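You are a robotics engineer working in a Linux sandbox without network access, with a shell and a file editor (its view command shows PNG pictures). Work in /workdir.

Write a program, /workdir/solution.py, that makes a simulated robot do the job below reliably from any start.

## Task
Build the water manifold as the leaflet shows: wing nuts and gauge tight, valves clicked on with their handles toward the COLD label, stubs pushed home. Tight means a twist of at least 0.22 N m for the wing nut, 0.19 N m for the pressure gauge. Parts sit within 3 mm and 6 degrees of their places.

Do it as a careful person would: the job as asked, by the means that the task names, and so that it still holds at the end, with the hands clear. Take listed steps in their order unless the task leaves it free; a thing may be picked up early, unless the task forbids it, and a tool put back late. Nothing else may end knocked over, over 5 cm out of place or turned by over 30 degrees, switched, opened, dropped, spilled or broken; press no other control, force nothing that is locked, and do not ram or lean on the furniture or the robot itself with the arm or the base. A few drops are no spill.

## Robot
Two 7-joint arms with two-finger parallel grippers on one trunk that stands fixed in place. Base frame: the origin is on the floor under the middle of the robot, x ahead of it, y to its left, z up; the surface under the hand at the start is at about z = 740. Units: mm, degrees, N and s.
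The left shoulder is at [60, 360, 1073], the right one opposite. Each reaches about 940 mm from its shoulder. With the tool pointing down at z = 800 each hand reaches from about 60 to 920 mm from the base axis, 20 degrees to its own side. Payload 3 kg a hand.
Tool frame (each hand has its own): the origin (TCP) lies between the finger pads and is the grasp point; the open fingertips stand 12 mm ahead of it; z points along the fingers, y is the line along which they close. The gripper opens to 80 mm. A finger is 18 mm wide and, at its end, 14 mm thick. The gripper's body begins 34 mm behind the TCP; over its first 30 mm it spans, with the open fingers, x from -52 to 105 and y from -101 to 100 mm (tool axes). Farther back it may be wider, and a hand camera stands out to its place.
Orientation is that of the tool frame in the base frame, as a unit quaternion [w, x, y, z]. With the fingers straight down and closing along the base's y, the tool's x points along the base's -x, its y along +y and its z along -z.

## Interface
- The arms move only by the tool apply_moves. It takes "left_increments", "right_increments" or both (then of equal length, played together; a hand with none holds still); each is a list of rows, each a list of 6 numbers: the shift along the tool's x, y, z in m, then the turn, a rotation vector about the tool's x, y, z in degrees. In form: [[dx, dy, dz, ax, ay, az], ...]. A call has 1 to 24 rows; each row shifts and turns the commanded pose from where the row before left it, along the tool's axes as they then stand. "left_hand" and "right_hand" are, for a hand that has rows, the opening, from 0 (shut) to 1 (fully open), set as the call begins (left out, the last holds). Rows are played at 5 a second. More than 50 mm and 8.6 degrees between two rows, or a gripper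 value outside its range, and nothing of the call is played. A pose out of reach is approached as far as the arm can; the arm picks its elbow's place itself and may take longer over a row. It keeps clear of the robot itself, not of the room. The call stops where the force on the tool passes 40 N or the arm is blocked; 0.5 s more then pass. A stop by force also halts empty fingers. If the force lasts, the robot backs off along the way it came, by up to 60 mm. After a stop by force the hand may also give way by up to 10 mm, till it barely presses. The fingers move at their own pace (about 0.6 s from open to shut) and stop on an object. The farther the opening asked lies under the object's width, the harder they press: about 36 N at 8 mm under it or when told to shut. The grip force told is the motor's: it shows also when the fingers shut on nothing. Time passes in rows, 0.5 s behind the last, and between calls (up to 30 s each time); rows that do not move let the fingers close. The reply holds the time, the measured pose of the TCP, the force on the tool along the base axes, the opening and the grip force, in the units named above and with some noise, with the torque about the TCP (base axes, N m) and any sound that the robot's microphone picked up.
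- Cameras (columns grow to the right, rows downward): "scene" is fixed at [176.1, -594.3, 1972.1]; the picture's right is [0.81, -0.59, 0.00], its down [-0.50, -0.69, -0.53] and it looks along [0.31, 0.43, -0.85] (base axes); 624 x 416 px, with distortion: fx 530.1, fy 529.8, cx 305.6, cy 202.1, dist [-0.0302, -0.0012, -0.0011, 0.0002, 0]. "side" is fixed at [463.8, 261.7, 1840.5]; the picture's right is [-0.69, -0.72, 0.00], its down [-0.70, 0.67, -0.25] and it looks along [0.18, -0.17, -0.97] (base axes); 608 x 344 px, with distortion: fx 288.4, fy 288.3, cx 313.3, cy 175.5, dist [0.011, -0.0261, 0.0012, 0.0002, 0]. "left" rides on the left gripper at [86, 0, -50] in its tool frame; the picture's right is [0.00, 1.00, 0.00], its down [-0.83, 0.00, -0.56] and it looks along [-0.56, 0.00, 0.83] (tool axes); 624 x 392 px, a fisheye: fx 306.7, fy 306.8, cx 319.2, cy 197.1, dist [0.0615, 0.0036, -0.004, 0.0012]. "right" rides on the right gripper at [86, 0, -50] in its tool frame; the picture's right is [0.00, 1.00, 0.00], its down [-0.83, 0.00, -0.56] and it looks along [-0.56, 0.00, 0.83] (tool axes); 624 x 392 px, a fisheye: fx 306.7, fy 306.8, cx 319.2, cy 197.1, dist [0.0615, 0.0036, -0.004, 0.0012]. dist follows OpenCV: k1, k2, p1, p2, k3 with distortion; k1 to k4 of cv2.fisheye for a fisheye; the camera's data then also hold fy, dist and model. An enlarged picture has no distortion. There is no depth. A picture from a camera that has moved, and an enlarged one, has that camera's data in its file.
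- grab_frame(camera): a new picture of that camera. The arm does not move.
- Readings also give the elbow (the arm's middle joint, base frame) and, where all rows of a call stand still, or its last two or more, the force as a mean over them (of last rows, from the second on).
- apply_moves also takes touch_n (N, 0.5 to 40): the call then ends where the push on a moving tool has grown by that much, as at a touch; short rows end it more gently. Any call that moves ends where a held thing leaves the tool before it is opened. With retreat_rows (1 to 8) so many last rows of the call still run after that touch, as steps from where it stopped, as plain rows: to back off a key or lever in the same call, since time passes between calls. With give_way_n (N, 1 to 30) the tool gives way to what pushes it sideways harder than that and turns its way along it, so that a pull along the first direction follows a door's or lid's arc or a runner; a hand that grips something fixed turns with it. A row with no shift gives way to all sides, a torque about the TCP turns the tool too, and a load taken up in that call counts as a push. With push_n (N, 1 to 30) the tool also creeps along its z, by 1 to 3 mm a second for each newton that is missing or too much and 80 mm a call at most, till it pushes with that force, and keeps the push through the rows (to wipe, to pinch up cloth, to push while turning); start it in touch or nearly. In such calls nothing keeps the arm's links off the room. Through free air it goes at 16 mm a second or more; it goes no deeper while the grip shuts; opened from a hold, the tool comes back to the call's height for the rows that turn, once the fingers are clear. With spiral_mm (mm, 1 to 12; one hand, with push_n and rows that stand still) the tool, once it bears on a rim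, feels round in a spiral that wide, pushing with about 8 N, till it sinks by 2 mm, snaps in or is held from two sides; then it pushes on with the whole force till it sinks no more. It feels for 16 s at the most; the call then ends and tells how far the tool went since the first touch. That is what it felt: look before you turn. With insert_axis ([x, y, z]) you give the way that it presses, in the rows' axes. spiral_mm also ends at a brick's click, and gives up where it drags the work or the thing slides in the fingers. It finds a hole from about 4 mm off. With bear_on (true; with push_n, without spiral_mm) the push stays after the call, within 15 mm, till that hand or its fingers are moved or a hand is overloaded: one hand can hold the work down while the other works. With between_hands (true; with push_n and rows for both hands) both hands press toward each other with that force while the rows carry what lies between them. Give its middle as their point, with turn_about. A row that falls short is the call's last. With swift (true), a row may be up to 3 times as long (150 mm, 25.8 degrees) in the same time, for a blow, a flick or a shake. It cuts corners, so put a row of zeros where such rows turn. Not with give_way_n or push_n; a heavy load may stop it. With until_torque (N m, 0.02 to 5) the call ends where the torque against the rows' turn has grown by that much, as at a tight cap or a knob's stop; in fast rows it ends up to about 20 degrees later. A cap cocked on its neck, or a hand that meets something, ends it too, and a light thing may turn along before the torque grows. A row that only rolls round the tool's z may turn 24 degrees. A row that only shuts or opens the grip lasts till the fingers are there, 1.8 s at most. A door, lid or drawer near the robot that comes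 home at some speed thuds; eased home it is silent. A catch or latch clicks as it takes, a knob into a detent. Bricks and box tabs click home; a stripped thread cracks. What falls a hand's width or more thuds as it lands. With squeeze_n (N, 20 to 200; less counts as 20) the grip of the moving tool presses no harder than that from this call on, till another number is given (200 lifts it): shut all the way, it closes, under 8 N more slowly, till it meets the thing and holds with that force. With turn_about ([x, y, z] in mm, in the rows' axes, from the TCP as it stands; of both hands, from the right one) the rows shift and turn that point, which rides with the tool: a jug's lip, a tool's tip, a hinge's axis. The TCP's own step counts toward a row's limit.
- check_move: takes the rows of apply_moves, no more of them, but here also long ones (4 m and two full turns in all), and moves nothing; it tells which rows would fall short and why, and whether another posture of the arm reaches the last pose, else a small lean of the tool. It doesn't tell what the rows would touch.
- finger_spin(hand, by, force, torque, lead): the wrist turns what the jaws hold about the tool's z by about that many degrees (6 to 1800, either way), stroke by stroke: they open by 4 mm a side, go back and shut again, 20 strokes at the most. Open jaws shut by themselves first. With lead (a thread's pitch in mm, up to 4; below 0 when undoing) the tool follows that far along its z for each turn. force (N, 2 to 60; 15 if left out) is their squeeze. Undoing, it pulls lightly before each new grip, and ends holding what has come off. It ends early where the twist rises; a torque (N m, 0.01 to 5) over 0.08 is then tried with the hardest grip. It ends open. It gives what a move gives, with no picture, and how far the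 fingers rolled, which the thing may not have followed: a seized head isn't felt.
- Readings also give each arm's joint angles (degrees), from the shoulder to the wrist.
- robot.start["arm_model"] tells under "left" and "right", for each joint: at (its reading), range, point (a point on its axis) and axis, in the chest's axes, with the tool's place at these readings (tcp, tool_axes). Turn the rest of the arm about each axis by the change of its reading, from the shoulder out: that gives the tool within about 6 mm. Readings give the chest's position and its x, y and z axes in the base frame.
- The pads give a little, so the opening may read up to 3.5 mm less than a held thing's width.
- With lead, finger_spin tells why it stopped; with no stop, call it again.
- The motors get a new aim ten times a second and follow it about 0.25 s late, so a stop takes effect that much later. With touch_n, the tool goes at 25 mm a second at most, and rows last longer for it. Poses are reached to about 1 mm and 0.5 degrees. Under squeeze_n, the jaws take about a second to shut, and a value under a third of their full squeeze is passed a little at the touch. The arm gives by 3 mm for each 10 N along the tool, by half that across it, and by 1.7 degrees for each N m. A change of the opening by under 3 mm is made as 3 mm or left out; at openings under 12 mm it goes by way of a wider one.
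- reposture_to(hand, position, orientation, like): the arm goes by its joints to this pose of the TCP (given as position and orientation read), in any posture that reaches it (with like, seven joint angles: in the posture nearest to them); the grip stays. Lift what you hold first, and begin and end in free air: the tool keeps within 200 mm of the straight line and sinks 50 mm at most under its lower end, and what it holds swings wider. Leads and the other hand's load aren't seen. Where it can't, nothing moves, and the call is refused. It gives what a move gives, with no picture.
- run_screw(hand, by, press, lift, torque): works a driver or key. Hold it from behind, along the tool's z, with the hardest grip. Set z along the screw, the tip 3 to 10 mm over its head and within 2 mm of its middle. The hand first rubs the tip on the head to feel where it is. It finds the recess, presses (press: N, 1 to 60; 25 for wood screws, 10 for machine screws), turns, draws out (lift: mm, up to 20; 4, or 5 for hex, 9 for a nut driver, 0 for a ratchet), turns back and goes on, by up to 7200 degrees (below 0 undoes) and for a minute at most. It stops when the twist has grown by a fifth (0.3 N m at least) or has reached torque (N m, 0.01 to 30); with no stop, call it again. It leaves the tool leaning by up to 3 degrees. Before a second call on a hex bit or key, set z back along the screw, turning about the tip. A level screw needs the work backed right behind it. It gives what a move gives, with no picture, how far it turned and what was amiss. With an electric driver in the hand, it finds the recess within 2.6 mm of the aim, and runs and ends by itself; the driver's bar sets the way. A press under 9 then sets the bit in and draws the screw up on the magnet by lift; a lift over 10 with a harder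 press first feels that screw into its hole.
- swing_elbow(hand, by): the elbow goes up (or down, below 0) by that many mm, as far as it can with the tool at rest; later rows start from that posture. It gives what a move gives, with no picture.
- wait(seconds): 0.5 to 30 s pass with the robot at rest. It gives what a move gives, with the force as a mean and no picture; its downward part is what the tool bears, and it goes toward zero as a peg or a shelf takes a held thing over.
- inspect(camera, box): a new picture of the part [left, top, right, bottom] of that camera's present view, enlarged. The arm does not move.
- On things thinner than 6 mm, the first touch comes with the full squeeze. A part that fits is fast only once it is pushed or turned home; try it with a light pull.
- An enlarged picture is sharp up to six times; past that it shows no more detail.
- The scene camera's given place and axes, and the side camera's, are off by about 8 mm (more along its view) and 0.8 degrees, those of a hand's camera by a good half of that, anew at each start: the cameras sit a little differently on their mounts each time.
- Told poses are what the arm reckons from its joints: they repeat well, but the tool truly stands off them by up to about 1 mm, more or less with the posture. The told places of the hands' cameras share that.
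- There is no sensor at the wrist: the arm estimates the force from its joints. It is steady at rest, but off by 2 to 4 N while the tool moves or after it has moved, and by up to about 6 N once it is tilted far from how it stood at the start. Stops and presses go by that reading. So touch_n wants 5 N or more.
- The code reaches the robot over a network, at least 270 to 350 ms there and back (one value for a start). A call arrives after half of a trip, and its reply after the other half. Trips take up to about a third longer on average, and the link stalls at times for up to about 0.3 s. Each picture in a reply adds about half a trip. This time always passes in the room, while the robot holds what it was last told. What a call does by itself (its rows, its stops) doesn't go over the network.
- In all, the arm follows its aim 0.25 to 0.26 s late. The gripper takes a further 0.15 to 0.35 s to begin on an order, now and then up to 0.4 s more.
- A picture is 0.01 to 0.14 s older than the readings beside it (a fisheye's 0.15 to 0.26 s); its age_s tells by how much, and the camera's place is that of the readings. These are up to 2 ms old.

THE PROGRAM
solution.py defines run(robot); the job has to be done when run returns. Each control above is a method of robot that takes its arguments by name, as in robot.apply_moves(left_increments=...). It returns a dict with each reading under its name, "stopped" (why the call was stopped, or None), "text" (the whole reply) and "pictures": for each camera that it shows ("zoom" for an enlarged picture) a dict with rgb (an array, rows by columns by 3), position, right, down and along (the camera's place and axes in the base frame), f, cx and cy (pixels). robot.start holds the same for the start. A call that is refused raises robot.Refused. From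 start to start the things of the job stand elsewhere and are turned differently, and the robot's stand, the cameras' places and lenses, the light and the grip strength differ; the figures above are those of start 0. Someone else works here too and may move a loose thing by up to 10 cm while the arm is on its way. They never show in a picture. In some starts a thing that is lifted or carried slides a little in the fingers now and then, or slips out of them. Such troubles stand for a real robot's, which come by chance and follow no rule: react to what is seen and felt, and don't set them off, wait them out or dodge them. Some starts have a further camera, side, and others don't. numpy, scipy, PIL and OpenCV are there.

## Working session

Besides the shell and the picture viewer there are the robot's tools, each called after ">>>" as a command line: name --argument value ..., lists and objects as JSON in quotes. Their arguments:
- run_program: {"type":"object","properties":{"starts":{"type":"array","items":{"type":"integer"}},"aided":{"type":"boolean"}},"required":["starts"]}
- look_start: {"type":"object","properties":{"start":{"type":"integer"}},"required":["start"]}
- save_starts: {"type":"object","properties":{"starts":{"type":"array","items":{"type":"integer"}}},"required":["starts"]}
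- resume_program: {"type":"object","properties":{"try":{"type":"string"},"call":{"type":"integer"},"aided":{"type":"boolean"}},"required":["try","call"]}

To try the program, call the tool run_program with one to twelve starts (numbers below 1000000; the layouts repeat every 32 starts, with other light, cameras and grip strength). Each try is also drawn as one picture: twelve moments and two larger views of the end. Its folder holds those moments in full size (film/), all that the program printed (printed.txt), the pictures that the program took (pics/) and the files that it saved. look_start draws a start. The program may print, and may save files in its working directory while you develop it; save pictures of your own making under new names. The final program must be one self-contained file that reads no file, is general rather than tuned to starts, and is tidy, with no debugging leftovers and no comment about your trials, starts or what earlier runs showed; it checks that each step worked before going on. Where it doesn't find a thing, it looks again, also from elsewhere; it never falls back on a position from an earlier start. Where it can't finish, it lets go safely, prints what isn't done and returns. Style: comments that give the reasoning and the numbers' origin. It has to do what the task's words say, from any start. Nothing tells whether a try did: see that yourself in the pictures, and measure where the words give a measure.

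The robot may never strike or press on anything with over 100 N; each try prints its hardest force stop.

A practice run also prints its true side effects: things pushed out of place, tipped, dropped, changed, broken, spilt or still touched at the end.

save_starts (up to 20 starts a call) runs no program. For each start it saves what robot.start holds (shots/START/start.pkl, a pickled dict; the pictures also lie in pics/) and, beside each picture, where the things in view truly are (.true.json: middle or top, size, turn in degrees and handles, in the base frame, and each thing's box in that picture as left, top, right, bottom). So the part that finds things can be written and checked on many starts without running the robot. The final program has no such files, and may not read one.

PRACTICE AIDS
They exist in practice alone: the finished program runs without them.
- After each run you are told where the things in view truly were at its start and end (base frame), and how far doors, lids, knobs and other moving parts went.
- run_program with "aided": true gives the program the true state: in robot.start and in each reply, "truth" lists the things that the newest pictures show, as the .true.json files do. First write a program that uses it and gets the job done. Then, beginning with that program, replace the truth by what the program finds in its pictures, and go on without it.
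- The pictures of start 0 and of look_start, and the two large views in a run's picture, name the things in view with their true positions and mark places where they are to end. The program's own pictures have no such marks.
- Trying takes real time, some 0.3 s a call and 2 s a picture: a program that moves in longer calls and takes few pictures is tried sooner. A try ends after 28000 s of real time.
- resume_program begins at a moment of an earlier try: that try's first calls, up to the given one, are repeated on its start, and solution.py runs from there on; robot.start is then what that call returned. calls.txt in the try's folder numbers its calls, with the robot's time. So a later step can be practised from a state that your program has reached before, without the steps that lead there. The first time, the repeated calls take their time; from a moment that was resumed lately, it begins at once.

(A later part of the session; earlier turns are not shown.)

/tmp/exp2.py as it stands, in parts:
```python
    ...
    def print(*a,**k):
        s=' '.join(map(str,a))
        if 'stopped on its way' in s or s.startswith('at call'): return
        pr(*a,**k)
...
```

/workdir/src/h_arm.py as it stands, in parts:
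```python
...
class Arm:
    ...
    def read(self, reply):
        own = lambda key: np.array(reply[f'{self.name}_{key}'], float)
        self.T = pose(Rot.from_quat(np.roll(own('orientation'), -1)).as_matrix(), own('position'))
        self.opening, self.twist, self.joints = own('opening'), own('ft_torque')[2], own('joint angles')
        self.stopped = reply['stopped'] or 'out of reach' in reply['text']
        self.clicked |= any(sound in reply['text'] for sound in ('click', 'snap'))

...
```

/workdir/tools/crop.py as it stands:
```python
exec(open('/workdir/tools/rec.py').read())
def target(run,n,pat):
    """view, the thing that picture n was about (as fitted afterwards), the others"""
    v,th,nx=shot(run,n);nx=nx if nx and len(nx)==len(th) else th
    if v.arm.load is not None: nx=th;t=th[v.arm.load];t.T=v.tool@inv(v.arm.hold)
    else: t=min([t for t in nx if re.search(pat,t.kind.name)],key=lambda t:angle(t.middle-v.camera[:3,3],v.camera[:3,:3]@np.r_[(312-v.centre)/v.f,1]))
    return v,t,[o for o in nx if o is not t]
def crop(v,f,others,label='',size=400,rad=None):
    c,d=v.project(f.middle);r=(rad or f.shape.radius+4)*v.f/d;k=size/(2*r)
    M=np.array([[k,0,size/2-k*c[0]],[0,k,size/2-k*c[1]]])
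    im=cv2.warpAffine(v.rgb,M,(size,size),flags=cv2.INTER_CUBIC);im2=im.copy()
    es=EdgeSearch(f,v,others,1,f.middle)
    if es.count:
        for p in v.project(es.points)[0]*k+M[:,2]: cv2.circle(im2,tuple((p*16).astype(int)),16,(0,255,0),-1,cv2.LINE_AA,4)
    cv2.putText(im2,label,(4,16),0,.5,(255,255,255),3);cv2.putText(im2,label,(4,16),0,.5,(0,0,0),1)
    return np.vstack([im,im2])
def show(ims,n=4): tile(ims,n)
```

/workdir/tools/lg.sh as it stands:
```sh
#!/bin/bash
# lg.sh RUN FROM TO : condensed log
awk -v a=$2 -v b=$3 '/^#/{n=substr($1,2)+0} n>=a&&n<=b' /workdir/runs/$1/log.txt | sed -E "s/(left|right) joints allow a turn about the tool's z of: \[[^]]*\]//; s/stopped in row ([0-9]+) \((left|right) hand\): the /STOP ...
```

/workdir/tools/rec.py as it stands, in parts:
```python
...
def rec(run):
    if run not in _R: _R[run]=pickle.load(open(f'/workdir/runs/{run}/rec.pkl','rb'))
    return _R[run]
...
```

View /workdir/v/a.png

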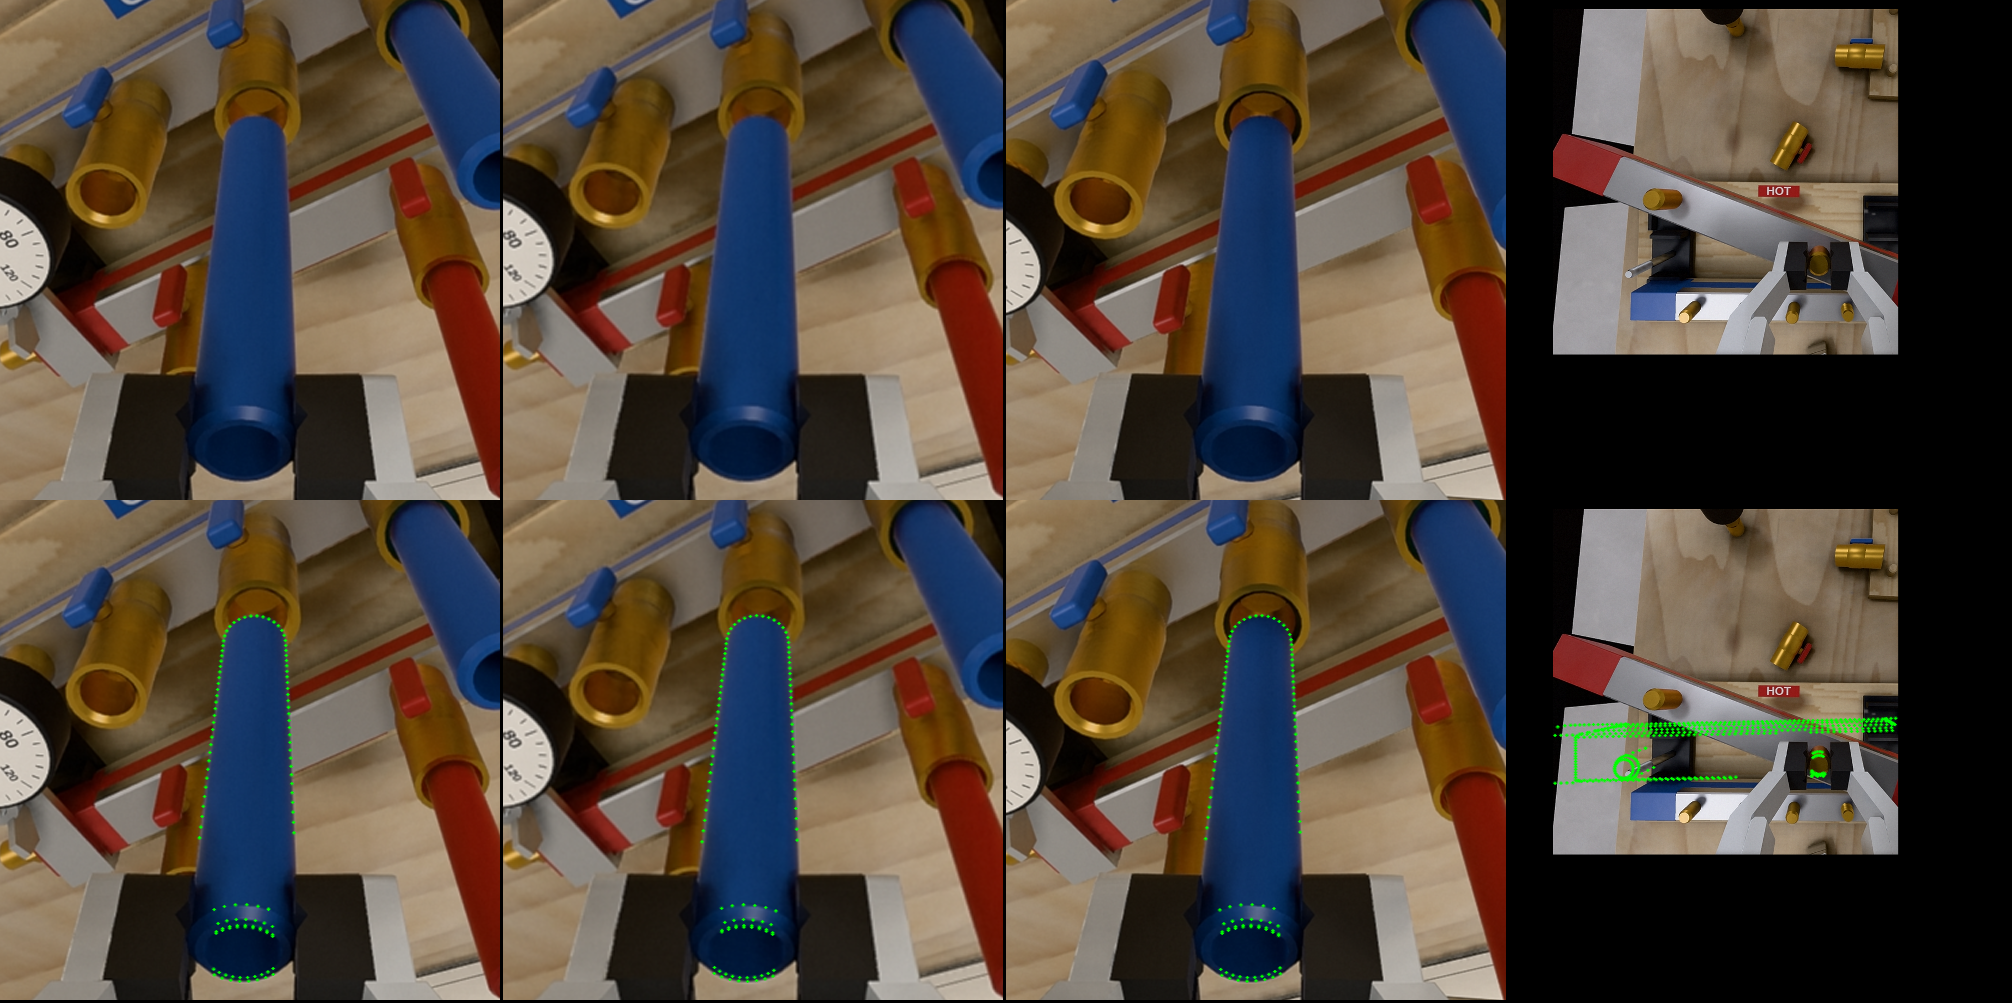

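```bash
cd /workdir && tools/lg.sh 037_start176 78 84 | cut -c1-200;  grep "wing nut \[" runs/037_start176/log.txt | head -4; tools/lg.sh 037_start181 158 166 | cut -c1-200; grep "wing nut \[" runs/037_start181/log.txt | head -8; cat > /tmp/nn.py <<'EOF'
exec(open('/workdir/tools/crop.py').read())
ims=[]
for run,n in[('037_start176',82),('037_start176',89),('037_start181',164),('037_start181',171)]:
    R,S=rec(run);n=min(r[0] for r in R if r[1]=='inspect' and r[0]>=n);v,t,o=target(run,n,'wing nut');print(n,t.middle);ims.append(crop(v,t,o,str(n),500,60))
show(ims)
EOF
python3 /tmp/nn.py
```

```text
 fit board (6, 3) q 0.45 e 0.72 [-0.1 0.2 0.7 -0.2 0 0 ]
 fit strap (5, 2) q 0.82 [ 0.1 0.3 -0.3 -0.1 0.1 0.3]
== pick @78 t 189 left wing nut at [399 -99.9 748.8] lean 45/45 to [600.1 101 805.8] wing nut at the closed end cost 7.8
#79 t 194.0 r n15 d494 a11 p [ 419.6 -560.1 1050.6] F [-0.2 -0.7 -1.2] Mz -0.02 o 33.5 
#80 t 195.6 reposture_tor n1 d0 a0 position: [420.0, -560.0, 1050.0], orientation: [0.0, 0.0, 1.0, 0.0], like: [-10, -23, -18, 145, -8, 58, -23] p [ 419.5 -560.2 1049.6] F [-0.2 -1.3 0 ] Mz 0.16 o 33.
#81 t 201.0 l n23 d732 a97 hand: 1.0 p [ 400 -106.5 830.2] F [ 0.3 0.6 -0.8] Mz 0.07 o 79.9 
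== see_loose @81 t 201 left 
 fit wing nut (10, 5) q 0.72 [ 0.3 -0.7 0.5 -0.1 -0.7 0.3]
 fit wing nut (6, 3) q 0.70 [0 0 0.2 0 0 0 ]
 fit wing nut (6, 3) q 0.70 [ 0.2 -0.7 0.2 0 0 0.2]
#83 t 206.6 l n7 d74 a0 touch_n: 8, hand: 0.67 p [ 399.9 -107.8 757.4] F [0.1 0.3 0.2] Mz 0.24 o 54.0 
#84 t 208.2 l n1 d0 a0 hand: 0.0 p [ 399.9 -107.8 757.6] F [0.1 0.2 0.3] Mz 0.22 o 0.0 
!! SETBACK the fingers did not get the wing nut
== free_hand @84 t 208 left
    wing nut [ 466.8 -179.5  748.7] tilt 90
    wing nut [399.  -99.9 748.8] tilt 90
    wing nut [ 467.2 -179.3  749.7] tilt 90
    wing nut [327.2 -53.9 749.7] tilt 90
 fit strap (3, 2) q 0.31 [0 0 0 0 0 0.]
 fit strap (6, 3) q 0.31 [0 0 0 0 0 0.]
 fit strap (10, 5) q 0.27 [-0.1 0.3 -0.3 -0.6 0.4 0 ]
 fit strap (10, 5) q 0.14 [-10.4 -6 2.5 0.5 12.2 11 ]
 fit strap (10, 5) q 0.21 [ -0.9 -7.1 1.6 -37.2 -1.5 0.6]
 fit board (3,) q 0.42 e 0.68 [ 0.1 0.1 0.8 0.2 -0.2 -0.1]
#159 t 417.1 r n15 d30 a0 touch_n: 8 p [662.8 -65.1 795.9] F [-2.8 1.5 3.7] Mz 0.11 o 23.5 
#160 t 418.9 r n1 d0 a0 hand: 0.42 p [662.8 -65.1 795.9] F [-2 2.2 0.3] Mz 0.13 o 33.5 
#161 t 420.8 r n5 d58 a0 p [663 -66 850.7] F [-2.3 -1.9 0.5] Mz -0.01 o 33.5 
 fit board (6, 3) q 0.44 e 0.70 [-0.2 -0.5 1 0.1 -0.1 0.1]
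 fit strap (5, 2) q 0.69 [ 0 -0.3 -0.5 0 0.2 -0.3]
== pick @162 t 421 right wing nut at [ 650.5 -427.8 749.6] lean 0/0 to [ 595.6 -354.6 748.9] bench cost 9.4
#163 cpu 1.1 t 425.7 r n11 d371 a42 hand: 1.0 p [ 655 -432.7 825.6] F [-1.1 2.5 2.6] Mz 0.00 o 80.0 
== see_loose @163 t 426 right 
 fit wing nut (10, 5) q 0.67 [-0.2 -0.5 -0.1 0.4 0.4 -0.2]
 fit wing nut (6, 3) q 0.67 [ 0.1 -0.1 0.7 0.1 0.1 0 ]
 fit wing nut (6, 3) q 0.67 [-0.2 -0.6 0.7 0.1 0.1 -0.2]
#165 t 431.4 r n7 d72 a0 touch_n: 8, hand: 0.67 p [ 654.3 -433.9 754.3] F [-2 1.2 -0.3] Mz 0.27 o 54.0 
#166 t 433.3 r n1 d0 a0 hand: 0.0 p [ 654.5 -433.4 754.4] F [-2.2 2.3 0.9] Mz 0.13 o 0.0 
!! SETBACK the fingers did not get the wing nut
== free_hand @166 t 433 left
    wing nut [ 650.5 -428.4  748.9] tilt 90
    wing nut [ 904.3 -258.2  748.8] tilt 90
    wing nut [ 650.8 -428.1  749.4] tilt 90
    wing nut [ 904.2 -257.9  749.6] tilt 90
    wing nut [ 650.5 -427.8  749.6] tilt 90
    wing nut [ 904.2 -257.8  748.9] tilt 90
    wing nut [ 650.1 -343.5  749.4] tilt 90
    wing nut [ 904.2 -257.8  749. ] tilt 90
82 [ 399.26 -100.6   749.13]
90 [ 399.26 -100.6   749.13]
164 [ 650.3  -428.37  749.56]
171 [ 650.3  -428.37  749.56]
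```

View /workdir/v/a.png

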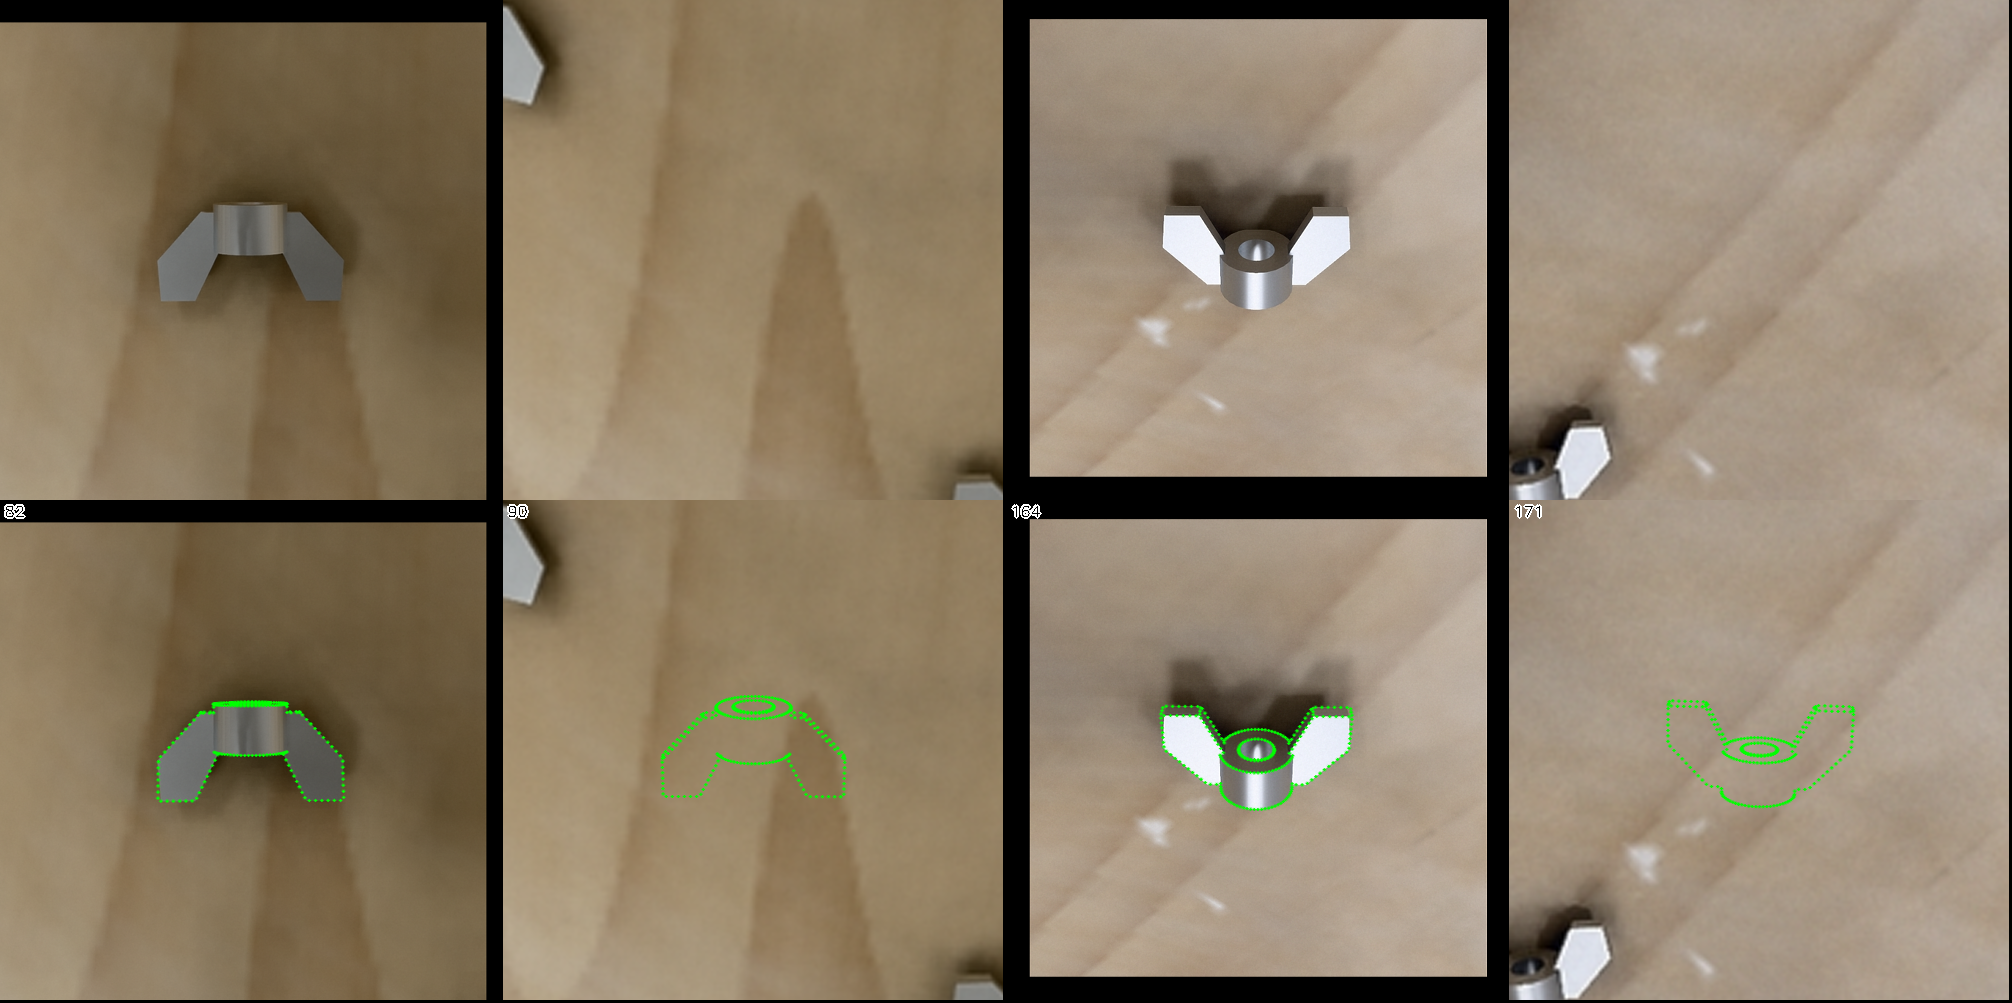

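```bash
cd /workdir && ls && wc -l src/*.py && cat src/z_dev.py && cat tools/build.sh
```

```text
old
pics
runs
shots
solution.py
src
start0
tools
v
    96 src/a_geo.py
   101 src/b_shape.py
    89 src/c_parts.py
   269 src/d_vision.py
   149 src/e_things.py
   357 src/f_search.py
    95 src/g_kin.py
   125 src/h_arm.py
   363 src/i_plan.py
   590 src/j_job.py
    86 src/x2.py
    85 src/z_dev.py
  2405 total


# ---- development logging (not part of the final program) ----
import pickle,re,time,traceback,os
np.set_printoptions(precision=1,suppress=True,linewidth=200)
CAP_SETBACKS,CAP_T,RESUME=6,2400,None
KINDS={k.name:k for k in [BOARD,LEAFLET,RACK,STRAP,NUT,GAUGE,PEG_BOARD,STAND,*MANIFOLD.values(),*VALVE.values(),*STUB.values()]}
def six(A,B): return offset(A,B)*[1,1,1,57.3,57.3,57.3]
class Abort(BaseException): pass
class Proxy:
    def __init__(s,r):
        s.r,s.start,s.Refused,s.n,s.t,s.rec,s.f=r,r.start,r.Refused,0,r.start['t'],[],open('log.txt','w');s.job=None;s.cpu=time.process_time()
    def log(s,*a): print(*a,file=s.f,flush=True)
    def __getattr__(s,name):
        def call(**k):
            cpu=time.process_time()-s.cpu;s.n+=1
            if s.t>CAP_T: raise Abort('time')
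            r=getattr(s.r,name)(**k);s.t=r.get('t',s.t)
            if name=='inspect':
                s.log('#%d cpu %.1f pic %s %s'%(s.n,cpu,k['camera'],k['box']));s.rec.append((s.n,name,k,dump(s.job)))
            else:
                h=k.get('hand') or ('left' if 'left_increments' in k else 'right');rows=np.array(k.get(h+'_increments',[[0]*6]))
                odd=[p[:260] for p in r['text'].split('\n') if not re.match(r'(left|right)_|chest|t:|stops so far',p)]
                s.log(('#%d cpu %.1f t %.1f '+name*(name!='apply_moves')+'%s n%d d%.0f a%.0f')%(s.n,cpu,s.t,h[0],len(rows),1000*norm(rows[:,:3]).sum(),norm(rows[:,3:]).sum()),
                      {a.replace(h+'_',''):np.round(b,2).tolist() for a,b in k.items() if 'incr' not in a and a!='hand'} or '','p',np.array(r[h+'_position']),'F',np.array(r[h+'_wrist_force']),'Mz %.2f o %.1f'%(r[h+'_ft_torque'][2],r[h+'_opening']),
                      'q',np.round(r[h+'_joint angles']).astype(int).tolist(),*odd)
                s.rec.append((s.n,name,k,{a:b for a,b in r.items() if a!='pictures'}))
            s.cpu=time.process_time();return r
        return call
def dump(J):
    th=J.scene.things;ix=lambda t:th.index(t) if t in th else None
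    return dict(things=[(t.kind.name,t.T,t.give) for t in th],seats=[(ix(x.thing),x.fast) for x in sum(J.steps,[])],surveys=J.surveys,
                arms=[(a.mount,a.wood,a.aim,ix(a.load),a.hold,a.opening) for a in J.arms],bench=J.scene.bench and [c.cell_contents for c in J.scene.bench.__closure__ or []])
def restore(J,d):
    th=J.scene.things=[Thing(KINDS[n],T,g) for n,T,g in d['things']];J.surveys=d['surveys']
    for x,(i,fast) in zip(sum(J.steps,[]),d['seats']):
        x.fast=fast
        if i is not None: x.thing=th[i];J.scene.board.riders.append(th[i])
    for a,(a.mount,a.wood,a.aim,i,a.hold,a.opening) in zip(J.arms,d['arms']): a.load=None if i is None else th[i]
    if d['bench']:
        into,size=d['bench']
        J.scene.bench=lambda x,y,margin=0:(np.abs(apply(into,np.stack(np.broadcast_arrays(x,y,0),-1))[...,:2])<np.array(size)/2-margin).all(-1)
def run(robot):
    global refined
    if 'arm_model' not in robot.start or not robot.start.get('pictures',{}).get('left'):
        st=pickle.load(open(f'/workdir/runs/{RESUME[0]}/start.pkl','rb'));robot.start={**st,**robot.start,'pictures':st['pictures']}
    pickle.dump(robot.start,open('start.pkl','wb'))
    R=Proxy(robot);J=R.job=Job(R);states={};quiet=[0];count=[0];brief=[]
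    if RESUME and R.t>0: restore(J,pickle.load(open(f'/workdir/runs/{RESUME[0]}/rec.pkl','rb'))[1][RESUME[1]]);R.n=RESUME[1]
    plain=refined
    def refined(thing,views,others,reaches):
        T=thing.T;r=plain(thing,views,others,reaches)
        if not quiet[0]: R.log('      fit %s %s q %.2f e %.2f'%(thing.kind.name,reaches,r[0],edge_score(thing,views,others) if thing.kind is BOARD else 0),six(T@shift(*thing.shape.middle),thing.T@shift(*thing.shape.middle)))
        return r
    def name(a):
        if isinstance(a,Move): return '%s %s at %s lean %.0f/%.0f to %s %s cost %.1f'%(a.arm.name,a.thing.kind.name,a.thing.middle,lean_of(a.pick),lean_of(a.end@a.hold),a.end[:3,3],a.seat.name if a.seat else 'bench',a.cost)
        return getattr(a,'name','')
    def trace(m):
        f=getattr(J,m)
        def g(*a,**k):
            if m=='advance': states[R.n]=dump(J)
            R.log('==',m,'@%d t %.0f'%(R.n,R.t),*[name(x) for x in a]);quiet[0]+=m=='survey'
            if m in('insert','set_down','drag','swivel','tighten','press','survey'): brief.append('%s@%.0f'%(m[:3],R.t))
            try: return f(*a,**k)
            except Setback as e:
                if not hasattr(e,'seen'):
                    e.seen=1;count[0]+=1;R.log('!! SETBACK',e);print('at call %d t %.0f'%(R.n,R.t),end=' ')
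                    if count[0]>CAP_SETBACKS: raise Abort(str(e))
                raise
            except Exception as e:
                if not hasattr(e,'seen'): e.seen=1;count[0]+=1;traceback.print_exc(file=R.f)
                raise
            finally:
                quiet[0]-=m=='survey'
                if m=='survey':
                    for t in J.scene.things: R.log('   ',t.kind.name,t.middle,'tilt %.0f'%angle(t.T[:3,2],UP))
                    R.log('    missing',[k.name for k in J.scene.missing()],'mounts',[six(np.eye(4),x.mount) for x in J.arms])
        setattr(J,m,g)
    for m in('advance','survey','pick','carry','set_down','drag','swivel','insert','press','push','tighten','free_hand','see_loose','see_seated','see_load','line_up'):
        if hasattr(J,m): trace(m)
    try: experiment(J,R) if 'experiment' in globals() else J.run()
    except Abort as e: print('ABORT',e)
    except Exception: traceback.print_exc(file=R.f);print(traceback.format_exc()[-600:])
    pickle.dump((R.rec,states),open('rec.pkl','wb'))
    print('end t %.0f calls %d setbacks %d done %d/17'%(R.t,R.n,count[0],sum(x.done for x in sum(J.steps,[]))))
#!/bin/bash
# usage: build.sh OUT [extra files]
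cd /workdir; out=$1; shift; cat $(ls src/[a-w]_*.py) "$@" > $out
```

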